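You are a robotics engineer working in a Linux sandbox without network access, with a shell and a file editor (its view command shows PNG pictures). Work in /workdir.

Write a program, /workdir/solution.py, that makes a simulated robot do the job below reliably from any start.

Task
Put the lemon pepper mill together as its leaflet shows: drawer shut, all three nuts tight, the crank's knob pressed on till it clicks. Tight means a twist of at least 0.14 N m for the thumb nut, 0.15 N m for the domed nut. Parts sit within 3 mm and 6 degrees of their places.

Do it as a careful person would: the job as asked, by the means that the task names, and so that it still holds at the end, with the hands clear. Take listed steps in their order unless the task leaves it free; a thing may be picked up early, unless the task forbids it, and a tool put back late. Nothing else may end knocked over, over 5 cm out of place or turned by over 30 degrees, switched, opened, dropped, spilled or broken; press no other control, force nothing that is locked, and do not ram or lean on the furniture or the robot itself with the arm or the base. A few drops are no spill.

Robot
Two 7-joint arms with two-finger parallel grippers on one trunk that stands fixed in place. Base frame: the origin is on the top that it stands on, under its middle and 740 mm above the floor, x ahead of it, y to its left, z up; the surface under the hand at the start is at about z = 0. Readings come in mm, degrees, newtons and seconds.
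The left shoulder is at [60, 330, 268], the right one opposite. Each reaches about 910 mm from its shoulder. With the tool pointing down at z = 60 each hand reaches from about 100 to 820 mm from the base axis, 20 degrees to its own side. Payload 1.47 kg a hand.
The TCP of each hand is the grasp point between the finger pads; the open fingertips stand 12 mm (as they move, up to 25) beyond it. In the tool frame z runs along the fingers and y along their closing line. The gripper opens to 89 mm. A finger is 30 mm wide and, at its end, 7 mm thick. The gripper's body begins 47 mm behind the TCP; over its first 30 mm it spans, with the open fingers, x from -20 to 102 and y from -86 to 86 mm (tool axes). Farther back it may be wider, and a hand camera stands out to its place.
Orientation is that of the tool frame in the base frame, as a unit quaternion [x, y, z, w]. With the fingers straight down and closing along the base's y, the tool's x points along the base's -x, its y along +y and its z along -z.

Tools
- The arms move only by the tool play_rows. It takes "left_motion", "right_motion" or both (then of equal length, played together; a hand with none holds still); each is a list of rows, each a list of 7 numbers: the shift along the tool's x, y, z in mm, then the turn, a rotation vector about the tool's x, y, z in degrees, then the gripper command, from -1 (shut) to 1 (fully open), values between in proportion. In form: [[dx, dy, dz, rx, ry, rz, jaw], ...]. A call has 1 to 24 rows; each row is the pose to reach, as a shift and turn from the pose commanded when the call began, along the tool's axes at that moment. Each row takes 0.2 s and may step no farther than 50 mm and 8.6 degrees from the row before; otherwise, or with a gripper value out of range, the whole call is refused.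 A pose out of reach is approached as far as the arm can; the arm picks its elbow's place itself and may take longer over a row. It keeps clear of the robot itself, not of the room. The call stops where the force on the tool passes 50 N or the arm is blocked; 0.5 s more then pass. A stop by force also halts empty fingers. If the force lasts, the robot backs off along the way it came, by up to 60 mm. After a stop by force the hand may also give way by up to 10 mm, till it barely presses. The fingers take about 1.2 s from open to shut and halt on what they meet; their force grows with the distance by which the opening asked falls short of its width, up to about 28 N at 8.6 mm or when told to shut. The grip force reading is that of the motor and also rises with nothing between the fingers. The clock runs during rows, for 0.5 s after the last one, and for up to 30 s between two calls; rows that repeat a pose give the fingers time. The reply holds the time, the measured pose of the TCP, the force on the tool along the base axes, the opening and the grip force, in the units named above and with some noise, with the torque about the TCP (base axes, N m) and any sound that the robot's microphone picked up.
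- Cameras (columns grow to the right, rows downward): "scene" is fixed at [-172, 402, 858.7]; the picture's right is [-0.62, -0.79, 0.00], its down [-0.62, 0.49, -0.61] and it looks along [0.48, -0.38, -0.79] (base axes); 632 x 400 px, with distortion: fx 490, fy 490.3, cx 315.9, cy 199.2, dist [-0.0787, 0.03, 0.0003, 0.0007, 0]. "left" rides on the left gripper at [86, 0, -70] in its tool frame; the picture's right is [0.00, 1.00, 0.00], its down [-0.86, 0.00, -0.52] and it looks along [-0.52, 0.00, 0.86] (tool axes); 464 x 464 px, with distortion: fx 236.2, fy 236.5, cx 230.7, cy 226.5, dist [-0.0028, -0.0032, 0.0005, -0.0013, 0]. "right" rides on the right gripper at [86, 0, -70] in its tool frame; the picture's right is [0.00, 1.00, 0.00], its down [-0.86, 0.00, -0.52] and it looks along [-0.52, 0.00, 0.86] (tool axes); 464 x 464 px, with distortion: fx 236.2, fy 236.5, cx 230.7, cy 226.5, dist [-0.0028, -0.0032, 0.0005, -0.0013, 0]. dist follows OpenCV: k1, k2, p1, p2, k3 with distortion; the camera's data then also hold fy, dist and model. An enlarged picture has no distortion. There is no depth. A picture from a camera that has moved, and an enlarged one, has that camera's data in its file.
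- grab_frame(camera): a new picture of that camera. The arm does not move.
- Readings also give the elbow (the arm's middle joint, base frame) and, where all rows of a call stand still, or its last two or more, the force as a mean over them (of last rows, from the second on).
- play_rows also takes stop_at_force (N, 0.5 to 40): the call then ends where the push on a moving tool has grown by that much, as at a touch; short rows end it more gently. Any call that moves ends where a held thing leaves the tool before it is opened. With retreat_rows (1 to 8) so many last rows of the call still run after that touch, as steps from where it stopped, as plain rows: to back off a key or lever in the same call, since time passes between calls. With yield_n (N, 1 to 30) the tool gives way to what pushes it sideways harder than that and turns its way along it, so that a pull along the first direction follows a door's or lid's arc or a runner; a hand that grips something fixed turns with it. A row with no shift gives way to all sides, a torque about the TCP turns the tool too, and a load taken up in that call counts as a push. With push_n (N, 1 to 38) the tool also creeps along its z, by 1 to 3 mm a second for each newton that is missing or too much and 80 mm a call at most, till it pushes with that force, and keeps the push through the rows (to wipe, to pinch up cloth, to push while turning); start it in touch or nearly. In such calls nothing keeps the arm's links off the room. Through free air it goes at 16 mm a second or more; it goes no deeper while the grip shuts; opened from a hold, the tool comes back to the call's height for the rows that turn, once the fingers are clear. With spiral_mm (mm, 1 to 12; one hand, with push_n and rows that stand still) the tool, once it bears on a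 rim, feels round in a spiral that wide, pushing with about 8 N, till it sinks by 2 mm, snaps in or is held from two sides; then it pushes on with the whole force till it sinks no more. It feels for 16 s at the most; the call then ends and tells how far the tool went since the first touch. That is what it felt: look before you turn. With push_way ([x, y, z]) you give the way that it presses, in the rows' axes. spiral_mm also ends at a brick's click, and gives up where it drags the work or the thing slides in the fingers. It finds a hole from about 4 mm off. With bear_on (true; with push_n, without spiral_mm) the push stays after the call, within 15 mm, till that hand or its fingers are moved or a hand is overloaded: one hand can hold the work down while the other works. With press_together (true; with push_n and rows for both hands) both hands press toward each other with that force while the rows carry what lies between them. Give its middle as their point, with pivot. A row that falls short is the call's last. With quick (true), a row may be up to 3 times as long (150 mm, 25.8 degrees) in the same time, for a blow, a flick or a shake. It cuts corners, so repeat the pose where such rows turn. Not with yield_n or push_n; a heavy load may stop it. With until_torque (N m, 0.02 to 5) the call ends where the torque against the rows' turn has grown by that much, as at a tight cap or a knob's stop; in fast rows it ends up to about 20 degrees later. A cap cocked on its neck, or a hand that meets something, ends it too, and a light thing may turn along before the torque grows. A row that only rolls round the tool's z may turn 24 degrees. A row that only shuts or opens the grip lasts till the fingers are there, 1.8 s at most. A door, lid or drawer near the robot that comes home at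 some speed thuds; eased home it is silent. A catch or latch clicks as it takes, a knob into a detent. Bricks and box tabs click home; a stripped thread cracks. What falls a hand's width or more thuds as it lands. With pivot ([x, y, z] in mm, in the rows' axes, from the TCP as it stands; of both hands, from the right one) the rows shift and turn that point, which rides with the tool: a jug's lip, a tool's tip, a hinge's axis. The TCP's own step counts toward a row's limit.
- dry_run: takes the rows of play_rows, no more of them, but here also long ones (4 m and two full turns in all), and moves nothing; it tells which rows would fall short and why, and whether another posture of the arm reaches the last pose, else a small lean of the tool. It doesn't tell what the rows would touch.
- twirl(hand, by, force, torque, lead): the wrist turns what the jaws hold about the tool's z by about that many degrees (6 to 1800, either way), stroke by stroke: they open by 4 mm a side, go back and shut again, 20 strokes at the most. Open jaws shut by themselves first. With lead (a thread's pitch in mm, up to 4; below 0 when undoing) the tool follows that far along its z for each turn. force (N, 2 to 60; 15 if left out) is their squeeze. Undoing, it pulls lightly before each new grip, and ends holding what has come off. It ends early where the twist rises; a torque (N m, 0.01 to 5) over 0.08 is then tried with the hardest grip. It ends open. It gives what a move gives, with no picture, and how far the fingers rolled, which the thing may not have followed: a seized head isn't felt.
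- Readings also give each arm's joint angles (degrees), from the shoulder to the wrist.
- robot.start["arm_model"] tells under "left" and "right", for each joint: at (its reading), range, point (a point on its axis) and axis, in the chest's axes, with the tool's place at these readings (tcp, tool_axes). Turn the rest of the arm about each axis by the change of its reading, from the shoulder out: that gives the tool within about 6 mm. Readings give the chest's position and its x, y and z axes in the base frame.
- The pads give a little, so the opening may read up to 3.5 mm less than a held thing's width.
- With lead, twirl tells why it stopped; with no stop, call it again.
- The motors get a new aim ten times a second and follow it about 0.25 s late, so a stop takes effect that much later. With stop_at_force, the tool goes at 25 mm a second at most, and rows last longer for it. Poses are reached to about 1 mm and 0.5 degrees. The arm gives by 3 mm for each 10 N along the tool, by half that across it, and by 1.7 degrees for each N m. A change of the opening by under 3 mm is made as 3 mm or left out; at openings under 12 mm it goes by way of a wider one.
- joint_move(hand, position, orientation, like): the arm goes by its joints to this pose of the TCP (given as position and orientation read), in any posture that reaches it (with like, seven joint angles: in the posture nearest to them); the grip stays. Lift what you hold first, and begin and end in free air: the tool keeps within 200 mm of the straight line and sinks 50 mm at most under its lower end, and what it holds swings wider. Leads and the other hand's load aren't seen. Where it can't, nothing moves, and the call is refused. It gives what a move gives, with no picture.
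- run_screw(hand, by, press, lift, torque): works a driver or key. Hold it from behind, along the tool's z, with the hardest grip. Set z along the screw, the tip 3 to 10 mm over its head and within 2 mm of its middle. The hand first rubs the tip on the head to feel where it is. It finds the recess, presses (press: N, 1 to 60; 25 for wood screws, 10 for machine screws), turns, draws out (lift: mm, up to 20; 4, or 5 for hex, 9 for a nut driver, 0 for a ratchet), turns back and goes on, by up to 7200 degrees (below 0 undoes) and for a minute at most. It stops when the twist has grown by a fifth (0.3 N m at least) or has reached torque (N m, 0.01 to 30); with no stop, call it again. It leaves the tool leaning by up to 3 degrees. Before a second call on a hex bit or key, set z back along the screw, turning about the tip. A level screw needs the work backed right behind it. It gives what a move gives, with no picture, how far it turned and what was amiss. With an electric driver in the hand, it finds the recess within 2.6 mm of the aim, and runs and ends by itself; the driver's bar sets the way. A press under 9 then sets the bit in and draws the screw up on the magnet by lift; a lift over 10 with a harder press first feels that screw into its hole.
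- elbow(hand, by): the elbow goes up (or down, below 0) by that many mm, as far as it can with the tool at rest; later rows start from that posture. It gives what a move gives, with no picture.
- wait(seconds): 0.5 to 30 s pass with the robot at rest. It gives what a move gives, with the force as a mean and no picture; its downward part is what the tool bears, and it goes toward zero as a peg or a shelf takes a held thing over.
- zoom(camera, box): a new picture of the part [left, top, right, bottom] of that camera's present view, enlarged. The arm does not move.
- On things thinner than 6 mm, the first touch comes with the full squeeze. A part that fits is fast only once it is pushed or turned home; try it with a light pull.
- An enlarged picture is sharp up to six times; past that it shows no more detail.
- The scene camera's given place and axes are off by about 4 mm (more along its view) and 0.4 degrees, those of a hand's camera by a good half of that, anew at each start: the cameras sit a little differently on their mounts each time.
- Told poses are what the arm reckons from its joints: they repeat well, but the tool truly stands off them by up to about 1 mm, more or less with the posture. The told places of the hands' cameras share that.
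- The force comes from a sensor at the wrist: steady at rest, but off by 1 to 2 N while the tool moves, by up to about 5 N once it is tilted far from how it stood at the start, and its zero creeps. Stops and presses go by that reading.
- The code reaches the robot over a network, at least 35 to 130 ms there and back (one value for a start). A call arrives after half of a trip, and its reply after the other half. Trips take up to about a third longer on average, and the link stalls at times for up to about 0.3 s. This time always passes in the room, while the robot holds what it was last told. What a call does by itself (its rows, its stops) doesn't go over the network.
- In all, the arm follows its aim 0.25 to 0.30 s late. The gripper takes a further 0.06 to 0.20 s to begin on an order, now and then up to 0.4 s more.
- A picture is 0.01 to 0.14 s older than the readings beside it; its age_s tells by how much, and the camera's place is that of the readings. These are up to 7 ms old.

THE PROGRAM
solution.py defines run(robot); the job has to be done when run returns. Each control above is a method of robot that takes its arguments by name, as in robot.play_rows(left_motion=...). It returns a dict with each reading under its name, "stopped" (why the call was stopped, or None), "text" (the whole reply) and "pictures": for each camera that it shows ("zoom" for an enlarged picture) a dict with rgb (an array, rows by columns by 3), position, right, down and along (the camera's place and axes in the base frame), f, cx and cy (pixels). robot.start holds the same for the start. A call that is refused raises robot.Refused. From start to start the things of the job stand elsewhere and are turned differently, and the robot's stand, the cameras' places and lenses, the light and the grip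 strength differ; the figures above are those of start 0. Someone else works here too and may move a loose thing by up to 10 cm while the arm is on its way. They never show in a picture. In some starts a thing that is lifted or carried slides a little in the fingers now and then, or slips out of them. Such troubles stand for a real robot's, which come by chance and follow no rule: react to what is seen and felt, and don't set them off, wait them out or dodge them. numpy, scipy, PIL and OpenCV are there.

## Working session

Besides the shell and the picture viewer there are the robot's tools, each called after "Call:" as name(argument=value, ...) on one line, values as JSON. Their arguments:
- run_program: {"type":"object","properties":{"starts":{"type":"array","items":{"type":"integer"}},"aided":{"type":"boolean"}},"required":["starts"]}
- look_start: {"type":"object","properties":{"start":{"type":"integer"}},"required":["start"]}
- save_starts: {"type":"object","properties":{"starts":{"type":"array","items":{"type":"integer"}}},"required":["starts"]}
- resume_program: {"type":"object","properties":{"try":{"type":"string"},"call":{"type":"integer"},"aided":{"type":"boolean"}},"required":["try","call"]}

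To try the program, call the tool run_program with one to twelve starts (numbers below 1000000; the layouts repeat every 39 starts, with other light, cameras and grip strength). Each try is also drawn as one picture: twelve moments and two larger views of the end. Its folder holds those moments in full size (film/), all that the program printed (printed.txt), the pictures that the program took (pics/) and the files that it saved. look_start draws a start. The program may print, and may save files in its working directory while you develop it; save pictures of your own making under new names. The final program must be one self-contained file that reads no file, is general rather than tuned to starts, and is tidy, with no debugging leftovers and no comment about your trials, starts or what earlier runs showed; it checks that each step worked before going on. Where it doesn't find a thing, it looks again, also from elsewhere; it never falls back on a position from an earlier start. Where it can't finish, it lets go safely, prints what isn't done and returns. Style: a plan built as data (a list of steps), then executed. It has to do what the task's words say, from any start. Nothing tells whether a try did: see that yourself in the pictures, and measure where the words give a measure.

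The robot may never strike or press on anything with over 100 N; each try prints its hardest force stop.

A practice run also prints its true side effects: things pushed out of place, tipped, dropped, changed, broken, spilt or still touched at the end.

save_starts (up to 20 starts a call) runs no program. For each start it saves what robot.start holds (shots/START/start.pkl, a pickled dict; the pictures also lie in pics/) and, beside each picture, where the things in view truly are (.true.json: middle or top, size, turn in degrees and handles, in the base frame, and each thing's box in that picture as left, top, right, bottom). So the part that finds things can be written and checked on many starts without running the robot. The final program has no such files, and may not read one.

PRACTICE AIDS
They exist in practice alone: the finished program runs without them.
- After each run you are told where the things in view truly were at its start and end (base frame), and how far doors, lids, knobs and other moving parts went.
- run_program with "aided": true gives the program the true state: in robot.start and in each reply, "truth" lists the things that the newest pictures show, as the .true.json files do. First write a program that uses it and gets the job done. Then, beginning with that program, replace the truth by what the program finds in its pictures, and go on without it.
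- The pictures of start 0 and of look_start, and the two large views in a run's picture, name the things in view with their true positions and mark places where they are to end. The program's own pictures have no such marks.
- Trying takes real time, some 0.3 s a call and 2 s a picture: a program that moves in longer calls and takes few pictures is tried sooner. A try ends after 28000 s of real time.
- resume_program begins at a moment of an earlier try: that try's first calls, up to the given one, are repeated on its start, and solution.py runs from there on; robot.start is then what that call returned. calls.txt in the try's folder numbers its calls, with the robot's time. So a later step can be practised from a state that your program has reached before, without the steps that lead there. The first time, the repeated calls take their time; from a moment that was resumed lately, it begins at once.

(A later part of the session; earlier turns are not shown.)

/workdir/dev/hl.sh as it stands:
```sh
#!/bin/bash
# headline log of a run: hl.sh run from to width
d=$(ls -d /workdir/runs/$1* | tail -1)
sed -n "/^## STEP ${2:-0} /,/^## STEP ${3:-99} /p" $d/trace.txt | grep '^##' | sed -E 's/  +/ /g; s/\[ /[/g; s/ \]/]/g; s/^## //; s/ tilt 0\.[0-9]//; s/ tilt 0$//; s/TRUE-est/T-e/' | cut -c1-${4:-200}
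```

```bash
cd /workdir; dev/hl.sh 053_start15 0 4 170 | grep -v "^DRY" | grep -v "^find [^rd]\|^find dom" | head -90
```

```text
STEP 0 find the parts t: 1.0 cpu 0
calibrated left [-0.23 1.7 -1.44 -0.02 0.03 0.22] [347.15 100.94 0.] yaw -84.1 [np.float64(0.90625), np.float64(0.7058823529411765)]
calibrated right [1.85 0.92 -2.07 0.23 0.29 0.05] [347.21 99.96 0.] yaw -84.0 [np.float64(0.9926470588235294), np.float64(0.7683823529411765)]
find drawer [(0.51, [102.0, 159.0], 35), (0.34, [59.0, 220.0], -145)]
find ring burr [(0.65, [223.0, 418.0], 0)]
made out drawer 0 [0.82]
fit drawer [100.12 155.41 0.] yaw 35.4 q 0.82 n 154 moved [0. 0. 0.] 0.0 T-e [-0.08 1.13 0.] dyaw 0.6
STEP 1 slide the drawer in t: 177.1 cpu 13
site [347.21 99.96 0.] yaw -84.0 from [347.21 99.96 0.] yaw -84.0 tilt 0.0 90 ['crank']
take crank right (42, 0) lean 0 cost 9.8
fit crank [228.9 30.86 0.] yaw 109.3 q 0.95 n 110 moved [-1.09 -2.29 0.] -0.0 T-e [0.5 1.05 0.] dyaw -0.3
fit crank [228.45 30.12 0.] yaw 109.1 q 0.85 n 98 moved [-0.45 -0.74 0.] -0.2 T-e [-0.05 0.79 0.] dyaw -0.1
fit crank [210.55 -149.09 0.] yaw 109.2 q 0.94 n 110 moved [0.55 0.91 0.] 0.2 T-e [0.84 1. 0.] dyaw -0.2
take drawer right (0, 19) lean 0 cost 11.6
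fit drawer [100.78 155.52 0.] yaw 35.4 q 0.90 n 174 moved [0.66 0.11 0.] -0.0 T-e [-0.74 1.02 0.] dyaw 0.6
fit drawer [100.65 155.19 0.] yaw 35.4 q 0.76 n 128 moved [-0.13 -0.33 0.] -0.0 T-e [-0.6 1.35 0.] dyaw 0.6
fit box [347.04 100.41 0.] yaw -83.9 q 0.98 n 130 moved [-0.17 0.45 0.] 0.0 T-e [-0.04 0.59 0.] dyaw -0.1
SLID [-2.1 0.69 4.12] [0. 7.19 -1.77]
fit drawer [203.36 84.86 116.53] yaw -83.7 tilt 7.2 q 0.78 n 128 moved [-1.51 1.03 -1.36] -0.0 T-e [3.79 1.11 -10.53] dyaw -0.3 tilt 7
TROUBLE slide the drawer in something is in the way before the box
fit box [346.94 99.85 0.] yaw -84.0 q 0.99 n 136 moved [-0.1 -0.56 0.] -0.0 T-e [0.06 1.15 0.] dyaw -0.0
find ring burr [(0.68, [221.0, 417.0], 0)]
find drawer [(0.21, [207.0, 83.0], -83)]
made out drawer 0 [0.84]
fit drawer [205.97 84.46 0.] yaw -82.7 q 0.84 n 151 moved [0. 0. 0.] 0.0 T-e [1.32 -0.5 0.] dyaw 0.7
site [346.94 99.85 0.] yaw -84.0 from [346.94 99.85 0.] yaw -84.0 tilt 0.0 90 ['drawer']
take drawer left (0, 42) lean 0 cost 9.8
fit drawer [206.23 84.7 0.] yaw -82.7 q 0.81 n 174 moved [0.26 0.23 0.] -0.0 T-e [1.06 -0.73 0.] dyaw 0.7
fit drawer [205.87 84.39 0.] yaw -82.7 q 0.70 n 174 moved [-0.35 -0.31 0.] 0.0 T-e [1.41 -0.43 0.] dyaw 0.7
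TROUBLE slide the drawer in the drawer met something above the table
fit box [347.32 100.72 0.] yaw -84.1 q 0.99 n 135 moved [0.37 0.87 0.] -0.2 T-e [-0.32 0.28 0.] dyaw 0.1
find ring burr [(0.73, [222.0, 418.0], 0)]
find drawer [(0.65, [301.0, -120.0], 164), (0.48, [280.0, -194.0], -16)]
made out drawer 0 [0.72]
fit drawer [301.71 -119.82 0.] yaw 163.6 q 0.72 n 152 moved [0. 0. 0.] 0.0 T-e [0.29 -0.31 0.] dyaw 0.4
site [347.32 100.72 0.] yaw -84.1 from [347.32 100.72 0.] yaw -84.1 tilt 0.0 90 []
take drawer left (0, 19) lean 0 cost 7.9
fit drawer [301.71 -119.91 0.] yaw 163.6 q 0.66 n 148 moved [0. -0.09 0.] 0.1 T-e [0.29 -0.21 0.] dyaw 0.4
fit drawer [301.29 -120.57 0.] yaw 163.5 q 0.48 n 142 moved [-0.42 -0.66 0.] -0.1 T-e [0.7 -0.55 0.] dyaw 0.5
fit box [347.18 100.86 0.] yaw -84.0 q 0.90 n 110 moved [-0.14 0.14 0.] 0.1 T-e [-0.18 0.14 0.] dyaw 0.0
SLID [3.35 -0.17 1.43] [0. 1.19 0.32]
fit drawer [209.45 86.4 116.46] yaw -84.3 tilt 1.3 q 0.68 n 142 moved [4.13 0.78 -1.6] -0.0 T-e [-3.29 -0.44 1.54] dyaw 0.3
ledge 1.7857627691618667 -0.32289068957765465
slide 79.5 [-0.51 -1.05 2.4] None
slide 75.5 [0.51 0.05 0.2] None
slide 69 [1.97 -0.41 0.3] None
slide 58 [0.29 -0.13 0.] None
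slide 47 [0.82 0.12 0.] None
slide 39.0 [0.98 -0.2 0.] None
STEP 2 push the drawer shut t: 550.5 cpu 34
fit box [347.25 100.67 0.] yaw -84.1 q 1.00 n 136 moved [0.08 -0.18 0.] -0.1 T-e [0.75 0.33 0.] dyaw 0.1
drawer out -1.6577773780371103 True
STEP 3 set the ring burr in t: 571.7 cpu 34
take ring burr left (0, 0) lean 15 cost 10.6
fit ring burr [222.29 416.51 0.] yaw 0.0 q 0.81 n 72 moved [0.43 -1.47 0.] 0.0 T-e [0.71 0.49 0.] dyaw 0.0
fit ring burr [221.91 416.54 0.] yaw 0.0 q 0.57 n 72 moved [-0.38 0.04 0.] 0.0 T-e [1.09 0.46 0.] dyaw 0.0
fit ring burr [255.52 345.32 0.] yaw 0.0 q 0.79 n 72 moved [0.52 0.32 0.] 0.0 T-e [0.48 -0.32 0.] dyaw 0.0
take ring burr right (0, 0) lean 0 cost 10.0
fit ring burr [255.58 345.3 0.] yaw 0.0 q 0.94 n 72 moved [0.06 -0.02 0.] 0.0 T-e [0.42 -0.3 0.] dyaw 0.0
fit ring burr [254.96 345.28 0.] yaw 0.0 q 0.86 n 72 moved [-0.62 -0.02 0.] 0.0 T-e [0.04 0.72 0.] dyaw 0.0
fit box [347.07 99.95 0.] yaw -84.0 q 0.99 n 131 moved [-0.19 -0.72 0.] 0.1 T-e [0.93 1.05 0.] dyaw 0.0
SLID [-0.8 -0.04 5.44] [0. -0.63 -0.]
fit ring burr [346.33 100. 112.96] yaw -24.3 q 0.70 n 72 moved [-1.14 -1.44 -5.84] 0.0 T-e [0.67 1. 1.04] dyaw 0.0
TROUBLE set the ring burr in the right hand was stopped: stopped in row 1 (right hand): the held thing left the tool; the commanded pose is now the measured one
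fit box [347.15 99.78 0.] yaw -84.0 q 0.95 n 97 moved [0.08 -0.18 0.] -0.0 T-e [0.85 1.22 0.] dyaw 0.0
find ring burr [(0.16, [288.0, -307.0], 0), (0.09, [548.0, -145.0], 0), (0.12, [349.0, -379.0], 0), (0.13, [374.0, -403.0], 0)]
made out ring burr 1 [0.22 0.27 0.19]
fit ring burr [289.64 -304.86 0.] yaw 118.9 q 0.27 n 100 moved [0. 0. 0.] 0.0 
made out ring burr 1 [0.21 0.25 0.18]
fit ring burr [290.01 -314.35 0.] yaw -1.8 q 0.25 n 100 moved [0. 0. 0.] 0.0 
made out ring burr 1 [0.08 0.28 0.08]
fit ring burr [356.88 -385.31 0.] yaw -94.7 q 0.28 n 100 moved [0. 0. 0.] 0.0 
made out ring burr 1 [0.1 0.3 0.08]
fit ring burr [371.83 -363.25 0.] yaw 66.1 q 0.30 n 100 moved [0. 0. 0.] 0.0 
made out ring burr 1 [0.12 0.46 0.17]
fit ring burr [380.65 126.02 74.] yaw -173.4 q 0.46 n 79 moved [0. 0. 0.] 0.0 
made out ring burr 1 [0.06 0.22 0.04]
fit ring burr [541.11 -130.93 0.] yaw 91.3 q 0.22 n 100 moved [0. 0. 0.] 0.0 
made out ring burr 1 [0.11 0.27 0.11]
fit ring burr [374.93 -391.06 0.] yaw 58.0 q 0.27 n 100 moved [0. 0. 0.] 0.0 
made out ring burr 1 [0.14 0.26 0.1]
fit ring burr [375.53 61.72 74.] yaw 96.0 q 0.26 n 100 moved [0. 0. 0.] 0.0 
made out ring burr 1 [0.1 0.21 0.14]
fit ring burr [347.02 128.22 74.] yaw 162.0 q 0.21 n 100 moved [0. 0. 0.] 0.0 
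made out ring burr 1 [0.13 0.26 0.16]
fit ring burr [337.76 57.69 74.] yaw -83.9 q 0.26 n 100 moved [0. 0. 0.] 0.0 
made out ring burr 1 [0.12 0.2 0.1]
fit ring burr [352.31 134.53 74.] yaw 58.9 q 0.20 n 100 moved [0. 0. 0.] 0.0 
TROUBLE set the ring burr in the ring burr is nowhere to be seen
fit box [346.96 100.19 0.] yaw -84.0 q 0.83 n 136 moved [-0.19 0.41 0.] 0.0 T-e [1.04 0.81 0.] dyaw 0.0
```

```bash
cd /workdir && grep -c ok /tmp/f1.txt; grep -v "ok.*s $" /tmp/f1.txt | cut -c1-220
```

```text
154
22 FAIL domed nut 0 gaps box 64 robot 99 clutter 99 [  0.    0.  137.7] yaw -90.0 tilt 0.0 ['moved second thumb nut [265. 124.]', 'no hand can turn the domed nut.']
87 ok 14 3 3s ['Trying to set the shaft in: the right arm fell short of its pose.']
146 FAIL crank 0 gaps box 99 robot 99 clutter 21 [ 83.19 384.88   0.  ] yaw -49.8 tilt 0.0 ['moved crank [ 494. -337.]', 'no hand can get at the crank.']
```

```bash
cd /workdir && wc -l src/*.py && cat dev/mk.sh && cat dev/hl.sh && cat dev/seg.sh && cat dev/rs.sh
```

```text
   108 src/10_head.py
   258 src/20_parts.py
   158 src/30_vision.py
   132 src/40_find.py
   250 src/50_hand.py
   599 src/60_bench.py
   499 src/70_steps.py
    72 src/80_plan.py
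    23 src/95_dev.py
    41 src/96_truth.py
  2140 total
#!/bin/bash
# dev build: numbered sources + optional extra file
cd /workdir; cat src/[0-9]*.py $@ > solution.py; python3 -c "import ast;ast.parse(open('solution.py').read())"
#!/bin/bash
# headline log of a run: hl.sh run from to width
d=$(ls -d /workdir/runs/$1* | tail -1)
sed -n "/^## STEP ${2:-0} /,/^## STEP ${3:-99} /p" $d/trace.txt | grep '^##' | sed -E 's/  +/ /g; s/\[ /[/g; s/ \]/]/g; s/^## //; s/ tilt 0\.[0-9]//; s/ tilt 0$//; s/TRUE-est/T-e/' | cut -c1-${4:-200}
#!/bin/bash
# compact trace of steps: seg.sh run from to width
d=$(ls -d /workdir/runs/$1* | tail -1)
sed -n "/^## STEP $2 /,/^## STEP $3 /p" $d/trace.txt | grep -v '^PIC\|^## find' | sed -E 's/  +/ /g; s/\[ /[/g; s/ \]/]/g; s/follow<//; s/ T \[[^]]*\]//; s/the force on the tool changed by as much as was asked.*/FELT/' | cut -c1-${4:-200}
#!/bin/bash
# prepare a resume: rs.sh rundir step
cd /workdir; d=$(ls -d runs/$1* | tail -1); cp $d/state$(printf %02d $2).pkl dev/resume.pkl
t=$(grep "^## STEP $2 " $d/trace.txt | sed -E 's/.*t: ([0-9.]+).*/\1/'); echo $d; grep " $t s" $d/calls.txt
```

```bash
cd /workdir && cat src/10_head.py src/20_parts.py src/60_bench.py
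```

```text
"""Puts the lemon pepper mill together in the order of its leaflet.

The job is the list PLAN at the end of this file. Every part is found with the hand cameras,
measured from close by, set in its place by feel and checked before the next one is taken.
Lengths are in mm, angles in degrees, forces in N and torques in N m.
"""
from contextlib import suppress
from dataclasses import dataclass, replace
from functools import cache, partial
from itertools import product

import cv2
import numpy as np
from scipy.spatial.transform import Rotation


class Trouble(Exception):
    """Something did not work; the step may be tried again."""


class Surprise(Trouble):
    """Things are not where they were thought to be; the table has to be looked over again."""


class OutOfSight(Trouble):
    """The camera cannot be brought to where it would see a thing."""


# ---------------------------------------------------------------- geometry

UP = np.array([0.0, 0.0, 1.0])


def wrap(angle, period=360.0):
    return (angle + period / 2) % period - period / 2


def length(vector):
    return float(np.linalg.norm(vector))


def bearing(vector):
    return float(np.degrees(np.arctan2(vector[1], vector[0])))


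def heading(angle):
    return np.array([np.cos(np.radians(angle)), np.sin(np.radians(angle)), 0.0])


def turned(vector):
    """The matrix of a rotation vector."""
    return cv2.Rodrigues(np.radians(np.asarray(vector, float)))[0]


def turn_of(matrix):
    """The rotation vector of a matrix."""
    return Rotation.from_matrix(matrix).as_rotvec(degrees=True)


@dataclass(frozen=True, eq=False)
class Pose:
    at: np.ndarray
    axes: np.ndarray

    def __matmul__(self, other):
        return Pose(self.carry(other.at), self.axes @ other.axes)

    def carry(self, points):
        return np.asarray(points, float) @ self.axes.T + self.at

    def inverse(self):
        return Pose(-self.at @ self.axes, self.axes.T)

    def shifted(self, by):
        return Pose(self.at + by, self.axes)

    def raised(self, by):
        return self.shifted(by * UP)

    def at_height(self, z):
        return self.raised(z - self.at[2])

    def toward(self, other, share):
        turn = turn_of(self.axes.T @ other.axes)
        return Pose(self.at + share * (other.at - self.at), self.axes @ turned(share * turn))

    @property
    def yaw(self):
        return wrap(bearing(self.axes[:, 1]) - 90)

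    @property
    def dip(self):
        """How far the x axis points below the level."""
        return float(np.degrees(np.arcsin(np.clip(-self.axes[2, 0], -1, 1))))


def flat(x=0.0, y=0.0, z=0.0, yaw=0.0):
    """An upright pose."""
    return Pose(np.array([x, y, z], float), turned([0, 0, yaw]))


def pitched(angle):
    return Pose(np.zeros(3), turned([0, angle, 0]))


def pointing_down(x, y, z, yaw, lean=0.0):
    """A tool pose. At yaw 0 the camera is on the -x side; a positive lean lowers the camera."""
    return flat(x, y, z, yaw) @ pitched(180 - lean)


# ---------------------------------------------------------------- the parts
# An edge is an array of pairs of points: a sample, and a neighbour that gives its direction.

def circle(x, y, z, radius, count=36, span=(0, 360)):
    angle = np.radians(span[0] + (span[1] - span[0]) * (np.arange(count) + 0.5) / count)
    angle = np.stack([angle, angle + 0.005], 1)
    return np.stack([x + radius * np.cos(angle), y + radius * np.sin(angle), z + 0 * angle], 2)


def line(start, end, count=16):
    share = (np.arange(count) + 1) / (count + 1)
    share = np.stack([share, share + 0.002], 1)[..., None]
    return np.array(start, float) * (1 - share) + np.array(end, float) * share


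def rectangle(x0, x1, y0, y1, z, count=16):
    corners = [(x0, y0, z), (x1, y0, z), (x1, y1, z), (x0, y1, z)]
    return joined(*[line(corners[k - 1], corners[k], count) for k in range(4)])


def joined(*edges):
    return np.concatenate(edges)


def mirrored(edges, axis):
    """The edges together with their mirror image."""
    return joined(edges, edges * np.where(np.arange(3) == axis, -1, 1))


def unhidden(edges, eye, solid):
    """Those edges from which the way to the eye leads through no point for which solid(x, y, z) holds."""
    way = eye - edges[:, :1]
    sight = edges[:, :1] + np.arange(0, 100, 0.7)[:, None] * way / np.linalg.norm(way, axis=2, keepdims=True)
    return edges[~solid(*np.moveaxis(sight, -1, 0)).any(1)]


def turned_outline(profile, eye, count=50):
    """The edges that bound a turned part, given as (radius, z) from below, as it is seen from the eye."""
    radius, z = np.array(profile, float).T
    rise, inward = np.diff(z), -np.diff(radius)
    facing = (rise * radius[:-1] + inward * (z[:-1] - eye[2])) / (rise * length(eye[:2]) + 1e-9)
    graze = np.array([np.pi * (eye[2] < z[0]), *np.arccos(np.clip(facing, -1, 1)), np.pi * (eye[2] > z[-1])])
    path = np.stack([radius.repeat(2), graze.repeat(2)[1:-1], z.repeat(2)])
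    run = np.append(0, np.hypot(np.diff(path[1]) * path[0, 1:], 0.7 * np.diff(path[2])).cumsum())
    spots = (np.arange(count)[:, None] + [0.5, 0.52]) * run[-1] / count
    out, angle, up = (np.interp(spots, run, column) for column in path)
    edges = mirrored(np.stack([out * np.cos(angle), out * np.sin(angle), up], 2), 1)
    edges = flat(yaw=bearing(eye)).carry(edges)
    sight = edges[:, :1] + np.linspace(-0.25, 0.25, 40)[:, None] * (eye - edges[:, :1])
    solid = np.interp(sight[..., 2], z, radius, 0, 0)
    return edges[(np.hypot(sight[..., 0], sight[..., 1]) > solid - 0.2).all(1)]


def block_outline(low, high, eye):
    """The edges that bound a block between two corners as it is seen from the eye."""
    corners, facing, edges = np.array([low, high], float), np.array([eye < low, eye > high]), []
    for axes, sides in product([(0, 1), (1, 2), (2, 0)], product((0, 1), repeat=2)):
        if facing[sides, axes].sum() == 1:
            ends = corners.copy()
            ends[:, axes] = corners[sides, axes]
            edges.append(line(*ends, int(length(ends[1] - ends[0]) / 4)))
    return joined(*edges)


def drawer_outline(eye):
    """The edges of the drawer's tray, front and knob that are seen from the eye."""
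    tray = joined(block_outline((-28.1, 0, 1), (28.1, 82.4, 34.9), eye), rectangle(-23.2, 23.2, 0, 78.3, 34.9))
    edges = [tray[tray[:, 0, 1] > 1], block_outline((-28.6, -5.9, 1), (28.6, -0.5, 39.3), eye)]
    knob = Pose(np.array([0, -17, 20]), turned([90, 0, 0]))
    edges.append(knob.carry(turned_outline(((6.5, 0), (7.5, 1), (7.5, 7), (6, 8.2)), knob.inverse().carry(eye), 12)))
    return unhidden(joined(*edges), eye,
                    lambda x, y, z: (abs(x) < 27.5) & (y > -5) & (y < 81.5) & (z < np.where(y < -1, 38, 33.5)))


def shaft_outline(eye):
    """The edges of the shaft's square and of its threaded end that are seen from the eye."""
    corners = mirrored(mirrored(line((4, 4, 70), (4, 4, 80), 6), 0), 1)
    edges = joined(rectangle(-4, 4, -4, 4, 70, 10), rectangle(-4, 4, -4, 4, 80, 10), corners, circle(0, 0, 92.6, 2, 20))
    edges = unhidden(edges, eye, lambda x, y, z: np.where(z < 81, np.maximum(abs(x), abs(y)) < 3.7,
                                                          (np.hypot(x, y) < 3.2) & (z < 92)))
    return joined(edges, flat(yaw=bearing(eye)).carry(mirrored(line((0, 3, 86), (0, 3, 91), 4), 1)))


def discs_over(x0, x1, y0, y1, top, radius=14):
    """Discs (x, y, radius, top) that cover a rectangle."""
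    inset = 0.8 * radius
    xs, ys = (np.linspace(a + inset, b - inset, int((b - a) / (1.2 * radius))) for a, b in ((x0, x1), (y0, y1)))
    return [(x, y, radius, top) for x in xs for y in ys]


@dataclass(frozen=True)
class Hold:
    """A way to take a part: where, with which tool yaws, how wide it is there, how low the fingertips go."""
    at: tuple
    yaws: tuple
    width: float
    tips: float
    spare: float = 16.0            # how much wider the fingers are opened
    leans: tuple = (0, 15, 30, -15, -30)
    slack: float = 6.0             # how much narrower the part may turn out to be


@dataclass(frozen=True, eq=False)
class Kind:
    """The looks and the shape of a part, in a frame that stands on its underside."""
    name: str
    tone: tuple                    # brightness, redness and blueness against the table
    edges: np.ndarray
    discs: list                    # upright cylinders (x, y, radius, top) that cover it
    hold: Hold                     # the hold in which it is fitted
    other_holds: tuple = ()        # more holds for moving it about
    symmetry: float = 0.0          # the turn after which it is the same again; 0 for round parts
    aspect: object = None          # gives the edges for an eye, where they depend on that
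    clarity: float = 0.55          # the least share of its edges that a picture of it shows
    profile: tuple = ()            # (radius, z) from below, for a part that may topple over
    sag: float = 0.0               # how far its top then points below the level
    underside: np.ndarray = None   # the edges there, for a part that may land on its head
    middle: tuple = (0, 0)         # the point about which it looks much the same after half a turn
    rest: Pose = flat()            # for a toppled part: the frame that it has when upright, in its present frame
    righted: "Kind" = None         # for a toppled part: what it is after a quarter turn

    def edges_from(self, eye):
        return self.aspect(eye) if self.aspect else self.edges

    def twisted(self, yaw):
        """A turn about the part's middle."""
        return flat(*self.middle, 0, yaw) @ flat(*self.middle).inverse()

    @property
    def upright(self):
        return self.righted.upright if self.righted else self

    @property
    def height(self):
        return max(disc[3] for disc in self.discs)

    def discs_at(self, pose):
        discs = np.array(self.discs, float)
        tops = pose.carry(discs[:, [0, 1, 3]])
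        return np.column_stack([tops[:, :2], discs[:, 2], tops[:, 2]])

    @cache
    def contour(self, gap=0.0, z=0.0):
        """Points all round the part, a gap away from it."""
        discs = np.array(self.discs, float)
        points = joined(*[circle(x, y, z, abs(radius + gap), 16) for x, y, radius, _ in discs])[:, 0]
        return points[(np.linalg.norm(points[:, None, :2] - discs[:, :2], axis=2) - discs[:, 2]).min(1) > gap - 1]

    def footprint(self, gap=0.0):
        """Points all round the part and all over its underside."""
        return joined(self.contour(gap), np.array(self.discs)[:, :3] * [1, 1, 0])


ANY_YAW = tuple(range(0, 360, 15))
BOX_TOP = 74

BOX = Kind(
    "mill box", (0.0, 0.55, -0.15),
    joined(rectangle(-76, 76, -48, 52, 74, 24), circle(0, 0, 74, 22.5, 40)),
    discs_over(-78, 78, -54, 54, 74) + [(-62, 0, 4, 88), (62, 0, 4, 88)],
    Hold((0, 36), (0, 180), 35, 60, 9, (0,)), symmetry=360, clarity=0.5, middle=(0, 2))
DRAWER = Kind(
    "drawer", (0.45, 0.41, -0.21),
    joined(mirrored(line((23.3, 2, 34.4), (23.3, 77, 34.4)), 0), mirrored(line((28.3, 2, 34.4), (28.3, 77, 34.4)), 0),
           line((-22, 79, 34.4), (22, 79, 34.4)), line((-22, -0.3, 38.5), (22, -0.3, 38.5)),
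           line((-22, -6, 38.5), (22, -6, 38.5)), mirrored(line((8, -17, 20), (8, -25, 20), 8), 0)),
    discs_over(-29, 29, -6, 84, 39) + [(0, -17, 11, 28)],
    Hold((0, 19), (90, 270), 56.5, 8),
    (Hold((0, 42), (90, 270), 56.5, 8), Hold((0, 64), (90, 270), 56.5, 8), Hold((0, 81.5), (0, 180), 5, 18),
     Hold((25.8, 42), (90, 270), 5, 18), Hold((-25.8, 42), (90, 270), 5, 18)),
    360, drawer_outline, 0.38, middle=(0, 39.3))
RING = Kind(
    "ring burr", (0.7, 0.22, 0.06), joined(circle(0, 0, 28, 17.95), circle(0, 0, 27, 22)), [(0, 0, 22, 28)],
    Hold((0, 0), ANY_YAW, 44, 18.5), (Hold((0, 0), ANY_YAW, 44, 6),), clarity=0.42,
    profile=((21, 0), (22, 1), (22, 27), (21, 28)), underside=joined(circle(0, 0, 0, 15.5), circle(0, 0, 1, 22)))
SHAFT = Kind(
    "burr shaft", (0.2, 0.17, 0.06),
    joined(circle(0, 0, 92.6, 2, 24), rectangle(-4, 4, -4, 4, 80, 8), circle(0, 0, 70, 5.5, 16)),
    [(0, 0, 15, 22), (0, 0, 8, 93)],
    Hold((0, 0), (0, 90, 180, 270), 8, 71.5), (Hold((0, 0), ANY_YAW, 12, 40, 20),), 90, shaft_outline,
    profile=((14, 0), (15, 1), (15, 4), (6, 24), (6, 70), (4.7, 70.1), (4.7, 81), (2.7, 81.1), (2.7, 92)), sag=8.2)
HOPPER = Kind(
    "hopper", (-0.1, 0.68, -0.31),
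    joined(circle(0, 0, 36, 29.55), circle(0, 0, 36, 26.35), circle(0, 0, 36, 11.1, 16), circle(0, 0, 36, 6.4, 16),
           mirrored(joined(mirrored(line((42, 11, 4), (72, 11, 4), 10), 1), line((73, -10, 4), (73, 10, 4), 6),
                           circle(62, 0, 4, 3.8, 10)), 0)),
    [(0, 0, 30, 36)] + [(x, 0, 14, 4) for x in (-64, -50, -36, 36, 50, 64)],
    Hold((0, 0), (0, 180, 30, 150, 210, 330), 59, 21), (Hold((0, 0), ANY_YAW, 59, 16),), 180, clarity=0.5)
THUMB_NUT = Kind(
    "thumb nut", (0.0, 0.44, -0.76), joined(circle(0, 0, 16, 10.03), circle(0, 0, 16, 3.3, 20)), [(0, 0, 11, 16)],
    Hold((0, 0), ANY_YAW, 22, 6), (Hold((0, 0), ANY_YAW, 22, 2),),
    profile=((7.6, 0), (7.6, 3.9), (10, 4), (10.8, 4.8), (10.8, 15), (10, 16)),
    underside=joined(circle(0, 0, 0, 7.6), circle(0, 0, 0, 3.3, 20)))
COLLAR = Kind(
    "setting collar", (-0.43, 0.21, 0.11), joined(circle(0, 0, 14, 14.05), circle(0, 0, 14, 6.5, 28)), [(0, 0, 15, 14)],
    Hold((0, 0), ANY_YAW, 30, 3), profile=((13.8, 0), (14.8, 1), (14.8, 13), (13.8, 14)))
CRANK = Kind(
    "crank", (-0.25, 0.22, 0.12),
    joined(circle(0, 0, 12, 12, 30, (40, 320)), rectangle(-4.4, 4.4, -4.4, 4.4, 12, 6),
           mirrored(line((14, 6.9, 8.2), (62, 6.9, 8.2)), 1), circle(72, 0, 9, 10, 24, (-130, 130))),
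    [(0, 0, 12, 12), (18, 0, 9, 9), (30, 0, 9, 9), (42, 0, 9, 9), (54, 0, 9, 9), (72, 0, 10, 23)],
    Hold((30, 0), (0, 180), 14, 2), (Hold((42, 0), (0, 180), 14, 3),), 360, clarity=0.45, middle=(36, 0))
DOMED_NUT = Kind(
    "domed nut", (0.5, 0.22, 0.1), joined(circle(0, 0, 17, 9), circle(0, 0, 20, 3, 20)), [(0, 0, 12, 20)],
    Hold((0, 0), ANY_YAW, 24, 3),
    aspect=partial(turned_outline, ((8.5, 0), (11.45, 3.4), (11.55, 15), (9.5, 17.3), (5, 19.3))),
    profile=((8.3, 0), (8.3, 3.9), (11.45, 4), (11.55, 15), (9.5, 17.3), (5, 19.3)))
KNOB_PROFILE = ((11, 0), (11, 4), (10, 8), (14, 15), (15, 20), (15, 27), (12, 32.1), (5, 34.2))
KNOB = Kind(
    "crank knob", (0.35, 0.44, -0.26), joined(circle(0, 0, 27, 14), circle(0, 0, 34, 5, 20)), [(0, 0, 15, 34)],
    Hold((0, 0), ANY_YAW, 30, 10), aspect=partial(turned_outline, KNOB_PROFILE), profile=KNOB_PROFILE, sag=-11)

RIGHTING_LEANS = (35, -55)         # taken with one of these and put down with the other, a part makes a quarter turn


def on_its_side(kind):
    """The kind for a part that lies with its top toward +x, in a frame under its middle."""
    (radius, z), height = np.array(kind.profile).T, kind.height
    waist, rest = np.interp(height / 2, z, radius), pitched(90 + kind.sag) @ flat(z=-height / 2)
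    rest = rest.raised(-rest.carry(np.column_stack([radius, 0 * z, z]))[:, 2].min())
< truncated lines 331-677 >
... or part.kind is DRAWER]    # its two ends look alike
        self.map_table(views)
        for part in unclear:
            self.track_down(views, part)
            self.map_table(views)
            if not part.pose:
                raise Surprise(f"the {part.name} is nowhere to be seen")
        self.in_doubt = False

    def is_near(self, part, within, reach=5.0):
        """Whether a close picture shows a part within a distance of its known pose, which is then corrected."""
        known = part.pose
        with suppress(Surprise):
            if self.measure(part, reach) < within:
                return True
        self.update(part, known)
        return False

    def still_there(self, part, within=15.0):
        """Look at a part from the best place. Returns whether it is at its known pose, or nearly."""
        with suppress(OutOfSight):
            self.look_from(viewpoints(part), part)
            return self.is_near(part, within)
        return False

    def update(self, part, pose):
        """Note a part's pose. What is in the mill goes with the box."""
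        if part is self.box:
            for other in self.parts:
                if other.fitted:
                    other.pose = pose @ part.pose.inverse() @ other.pose
        part.pose = pose

    def calibrate(self, hand):
        """Find how the camera sits on a hand from pictures of the box, if the hand can come over it."""
        box = self.box.pose
        poses = [pointing_down(*box.at[:2], z, bearing(box.at - hand.shoulder) - 180 - roll) @ flat(aside)
                 for roll, z, aside in ((-110, 160, 0), (-40, 230, -20), (30, 150, 30), (110, 190, -10))]
        if not hand.reaches(*poses):
            return
        self.use(hand)
        views = [hand.look_at(box.carry(BOX.edges)) for pose in poses if self.travel(pose)]
        fits = [fit_mount(views, BOX.edges, guess) for guess in (box, box @ BOX.twisted(180))] if len(views) > 2 else []
        error, pose, quality = best_of(fits or [(None, None, 0)])
        log('calibrated', hand.side, error, pose and ps(pose), [f[2] for f in fits])  # DEV
        if quality < 0.6:
            raise Trouble("the box is not clearly seen")
        hand.mount_error, self.box.pose = error, pose

    def hidden(self, points, tool, parts):
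        """Which of the points the camera cannot see from a pose of the working hand, past it and past these parts."""
        hand, camera = self.hand, tool @ CAMERA_MOUNT
        sight = points[:, None] + np.linspace(0.015, 0.85, 60)[:, None] * (camera.at - points[:, None])
        seen = camera.inverse().carry(points)
        hidden = hand.hides(tool.inverse().carry(sight)).any(1) | (np.abs(seen[:, :2]) > 0.9 * seen[:, 2:]).any(1)
        for part in parts:
            pose = tool @ hand.held if part is hand.load else part.pose
            x, y, z = np.moveaxis(pose.inverse().carry(sight), -1, 0)[..., None]
            middle_x, middle_y, radius, top = np.array(part.kind.discs).T
            hidden |= ((np.hypot(x - middle_x, y - middle_y) < radius + 1) & (z > -1) & (z < top)).any((1, 2))
        return hidden

    def look_from(self, poses, part):
        """Bring the working hand to that of the poses which gives the best view of a part."""
        hand, discs, shape = self.hand, self.obstacles(), self.hand.shape()
        edges = part.pose.carry(part.kind.edges[::6, 0])
        points = np.concatenate([edges + 5 * heading(way) for way in range(0, 360, 90)])

        def cost(pose):
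            return (hand.strain_at(pose) + length(pose.at - hand.aim.at) / 100 + abs(pose.dip) / 5
                    + length(pose.carry(CAMERA_MOUNT.at) - points.mean(0)) / 50
                    + 20 * self.hidden(points, pose, [hand.load] if hand.load else []).mean())

        if not self.go_to_best([(cost(pose), hand, [pose]) for pose in poses
                                if hand.reaches(pose) and gap(pose.carry(shape), discs) > 12]):
            raise OutOfSight(f"the camera cannot be brought over the {part.name}")

    def edges_seen(self, part, pose):
        """Those edges of a part in a pose that the working hand's camera sees."""
        tool = self.hand.pose
        edges = part.kind.edges_from((pose.inverse() @ tool @ CAMERA_MOUNT).at)
        others = [other for other in self.parts if other.pose and other.name != part.name]
        hidden = self.hidden(pose.carry(edges[:, 0]), tool, others)
        return edges[~hidden] if hidden.mean() < 0.8 else edges

    def measure(self, part, reach=5.0):
        """Measure a part in a close picture. Returns how far off its known pose it is, at the most."""
        edges = self.edges_seen(part, part.pose)
        view = self.hand.look_at(part.pose.carry(edges), 6 + reach)
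        pose, quality = search_upright(view, part.kind, partial(self.edges_seen, part), part.pose, reach)
        note_fit(view, part, edges, pose, quality)  # DEV
        if quality < part.kind.clarity:
            raise Surprise(f"the {part.name} is not where it was")
        points = part.kind.contour()
        moved = np.linalg.norm(pose.carry(points) - part.pose.carry(points), axis=1).max()
        self.update(part, pose)
        return moved

    def measure_load(self, has_slid=False):
        """Measure how the part in the hand lies now; it may have slid in the fingers."""
        hand, part = self.hand, self.hand.load
        guess = part.pose = hand.pose @ hand.held
        edges = self.edges_seen(part, guess)
        view = hand.look_at(guess.carry(edges), 10)
        pose, quality = search_upright(view, part.kind, partial(self.edges_seen, part), guess, 2.5)
        held = hand.held @ flat(yaw=pose.yaw - guess.yaw)
        edges = self.edges_seen(part, hand.pose @ held)
        spread = (1, 0.5, 3, 0, 3, 2 if part.kind.symmetry else 0)
        slid = best_of(fit_pose([view], [held.carry(edges)], hand.pose @ flat(aside, 0, down), spread, 2.5)
                       for aside, down in product((0, -4, 4), (0, 3, 6, 9)))
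        if has_slid or slid[1] > quality + 0.12 or length(pose.at - guess.at) > 1:
            pose, quality = slid[0] @ held, slid[1]
            log('SLID', (hand.pose.inverse() @ slid[0]).at, turn_of((hand.pose.inverse() @ slid[0]).axes))  # DEV
        note_fit(view, part, edges, pose, quality)  # DEV
        hand.askew = quality < part.kind.clarity or length(np.cross(pose.axes[:, 2], guess.axes[:, 2])) > 0.15
        if hand.askew:
            raise Trouble(f"the {part.name} has slipped in the fingers")
        hand.held = hand.pose.inverse() @ pose

    # taking and putting down

    def ways_to_take(self, pose, offers, discs):
        """The choices among the offers (hand, grasp) for which there is room at a part's pose."""
        choices = []
        for hand, grasp in offers:
            tool, above, hold = pose @ grasp.tool, pose @ grasp.above, grasp.hold
            if hand.reaches(tool, above):
                room = gap(tool.carry(gripper_points(hold.width + hold.spare)), discs)
                if room > 2.5:
                    choices.append((grasp.cost + hand.strain_at(tool) + 50 / room, hand, [above, tool], grasp))
        return choices

    def take(self, part, offers):
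        """Pick a part up by one of the offers (hand, grasp). Returns False if none can be used."""
        for _ in range(4):
            choice = self.go_to_best(self.ways_to_take(part.pose, offers, self.obstacles(part)))
            if choice is None:
                return False
            _, hand, _, grasp = choice
            log('take', part.name, hand.side, grasp.hold.at, 'lean %.0f' % grasp.tool.dip, 'cost %.1f' % choice[0])  # DEV
            hand.open_to(grasp.hold.width + grasp.hold.spare)
            part.handled = True
            if self.measure(part) < 4:
                break
        hand.move(part.pose @ grasp.above)
        if hand.feel((part.pose @ grasp.tool).raised(1.5), 5):
            raise Surprise(f"the fingers met something on their way to the {part.name}")
        hand.settle(part.pose @ grasp.tool, 0.6)
        hand.open_to(0)
        if not -grasp.hold.slack < hand.opening - grasp.hold.width < 2 or hand.opening < 1:
            raise Surprise(f"the fingers did not close on the {part.name} as they should")
        if part.kind.righted:
            part.pose = hand.pose @ grasp.tool.inverse()
        else:
            self.is_near(part, 6, 2.5)
        hand.load, hand.hold, hand.held, hand.askew = part, grasp.hold, hand.pose.inverse() @ part.pose, False
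        part.taken_from = part.pose
        width = hand.opening
        hand.move(hand.aim @ flat(z=-15), stride=10)
        if hand.opening < width - 2:
            raise Trouble(f"the {part.name} has slipped in the fingers")
        return True

    def let_go(self):
        hand, part, hold = self.hand, self.hand.load, self.hand.hold
        hand.open_to(hold.width + min(hold.spare, 12))
        hand.load = None
        hand.move(hand.pose @ flat(z=hold.tips - part.kind.height - 16), stride=10)

    def put_down(self, pose):
        """Set the part in the hand on the table. Returns False if the arm cannot bring it there."""
        hand, part = self.hand, self.hand.load
        tool = pose @ hand.held.inverse()
        if not self.travel(tool.raised(60), tool):
            return False
        early = hand.feel(tool.raised(16), 5, 5)
        if early and not hand.askew:
            hand.move(tool.raised(70), stride=10)
            hand.askew, self.clutter = True, np.concatenate([self.clutter, part.kind.discs_at(pose) + [0, 0, 30, 40]])
            raise Surprise(f"the {part.name} met something above the table")
        if early or hand.feel(tool.raised(6), 4, 2):
            hand.feel(tool, 8, 1)
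        elif not hand.feel(tool.raised(-8), 4, 1):
            raise Trouble(f"there is no table under the {part.name}")
        part.pose = pose
        self.let_go()
        part.handled = not self.is_near(part, 12)
        if part.handled and not self.make_out(part):
            raise Surprise(f"the {part.name} is not where it was put")
        return True

    def free_places(self, part, useful):
        """Poses on the table to which the hand can bring the part that it holds, the best first."""
        hand, discs, here = self.hand, self.obstacles(part), self.hand.pose @ self.hand.held
        taken = cells_near(discs, 0) | cells_near(np.insert(self.kept_free, 2, 8, axis=1), 0) | ~self.on_table
        room = cv2.distanceTransform((~taken).astype(np.uint8), cv2.DIST_L2, 3) * CELL
        spots = GRID[50:200:5, 50:-50:5].reshape(-1, 2)
        bother = np.linalg.norm(spots - here.at[:2], axis=1) / 40 + np.maximum(0, 200 - spots[:, 0]) / 15
        places = []
        for turn in range(0, 360, 30):
            points = spots[:, None] + flat(yaw=here.yaw + turn).carry(part.kind.contour())[:, :2]
            free = room[tuple(np.round((points - GRID[0, 0]) / CELL).astype(int).T)].min(0)
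            cost = 900 / np.clip(free, 1, 70) + bother + abs(wrap(turn)) / 60
            places += [(c, *spot, here.yaw + turn) for c, spot in zip(cost[free > 12], spots[free > 12])]
        fingers = gripper_points(hand.hold.width + hand.hold.spare)
        for _, x, y, yaw in sorted(places):
            pose = flat(x, y, 0, yaw)
            tool = pose @ hand.held.inverse()
            if (hand.strain_at(tool) < 1.5 and hand.reaches(tool @ flat(z=-45)) and gap(tool.carry(fingers), discs) > 8
                    and useful(pose)):
                yield pose

    def put_aside(self, useful=lambda pose: True):
        part = self.hand.load
        if not any(self.put_down(pose) for pose, _ in zip(self.free_places(part, useful), range(20))):
            self.put_down(part.taken_from)
            raise Trouble(f"there is no free place for the {part.name}")

    def any_grasp(self, kind):
        return list(product(self.hands, grasps_of(kind)))

    def take_anyhow(self, part, offers):
        """Pick a part up; if others are in the way, put those aside first."""
        if self.take(part, offers):
            return
        others = [other for other in self.loose_parts() if other is not part]
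        for other in sorted(others, key=lambda other: length(other.pose.at - part.pose.at))[:3]:
            if self.ways_to_take(part.pose, offers, self.obstacles(part, other)) and self.take(other, self.any_grasp(other.kind)):
                self.put_aside(lambda pose: length(pose.at - part.pose.at) > 150)
                if self.take(part, offers):
                    return
        raise Trouble(f"no hand can get at the {part.name}")

    def take_as_offered(self, part, offers):
        """Pick a part up by one of the offers; if none can be used where it is, move it to a better place first."""
        if self.take(part, offers):
            return
        self.take_anyhow(part, self.any_grasp(part.kind))
        discs = self.obstacles(part)
        self.put_aside(lambda pose: any(choice[0] - choice[3].cost < 4 for choice in self.ways_to_take(pose, offers, discs)))
        if not self.take(part, offers):
            self.kept_free = np.concatenate([self.kept_free, part.pose.carry(part.kind.footprint(20))])
            raise Trouble(f"the {part.name} cannot be taken in the way that is needed")

    def stand_up(self, part):
        """Set a toppled part upright, by quarter turns."""
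        for _ in range(4):
            kind = part.kind
            if not kind.righted:
                return
            self.take_as_offered(part, [offer for offer in self.any_grasp(kind) if offer[1].hold.leans[0] in RIGHTING_LEANS])
            hand, part.kind = self.hand, kind.righted
            hand.held = hand.held @ flat(yaw=bearing(-hand.held.axes[2])) @ kind.rest @ kind.righted.rest.inverse()
            self.put_aside()
            if not self.make_out(part):
                raise Surprise(f"it is not clear how the {part.name} lies")
        raise Trouble(f"the {part.name} cannot be stood up")

    # after trouble

    def draw_back(self):
        hand = self.hand
        hand.open_to(hand.opening + 14)
        hand.back_off()

    def dismiss_helper(self):
        if self.helper:
            self.use(self.helper)
            self.helper = None
            self.draw_back()

    def free_hands(self):
        """Put down what is held, and draw the fingers back from anything else."""
        hand = self.hand
        hand.rest()
        hand.aim = hand.pose
        self.mishaps += [(unlucky, unlucky.pose) for unlucky in self.hands if unlucky in (hand, self.helper)]
        if hand.load and hand.opening > max(1, hand.hold.width - hand.hold.slack - 1):
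            self.put_aside()
        else:
            self.in_doubt, hand.load = self.in_doubt or bool(hand.load), None
            self.draw_back()
        self.dismiss_helper()

    def recover(self):
        """Free the hands, and look the table over if there is doubt about it."""
        self.free_hands()
        if self.in_doubt:
            self.take_stock()
```

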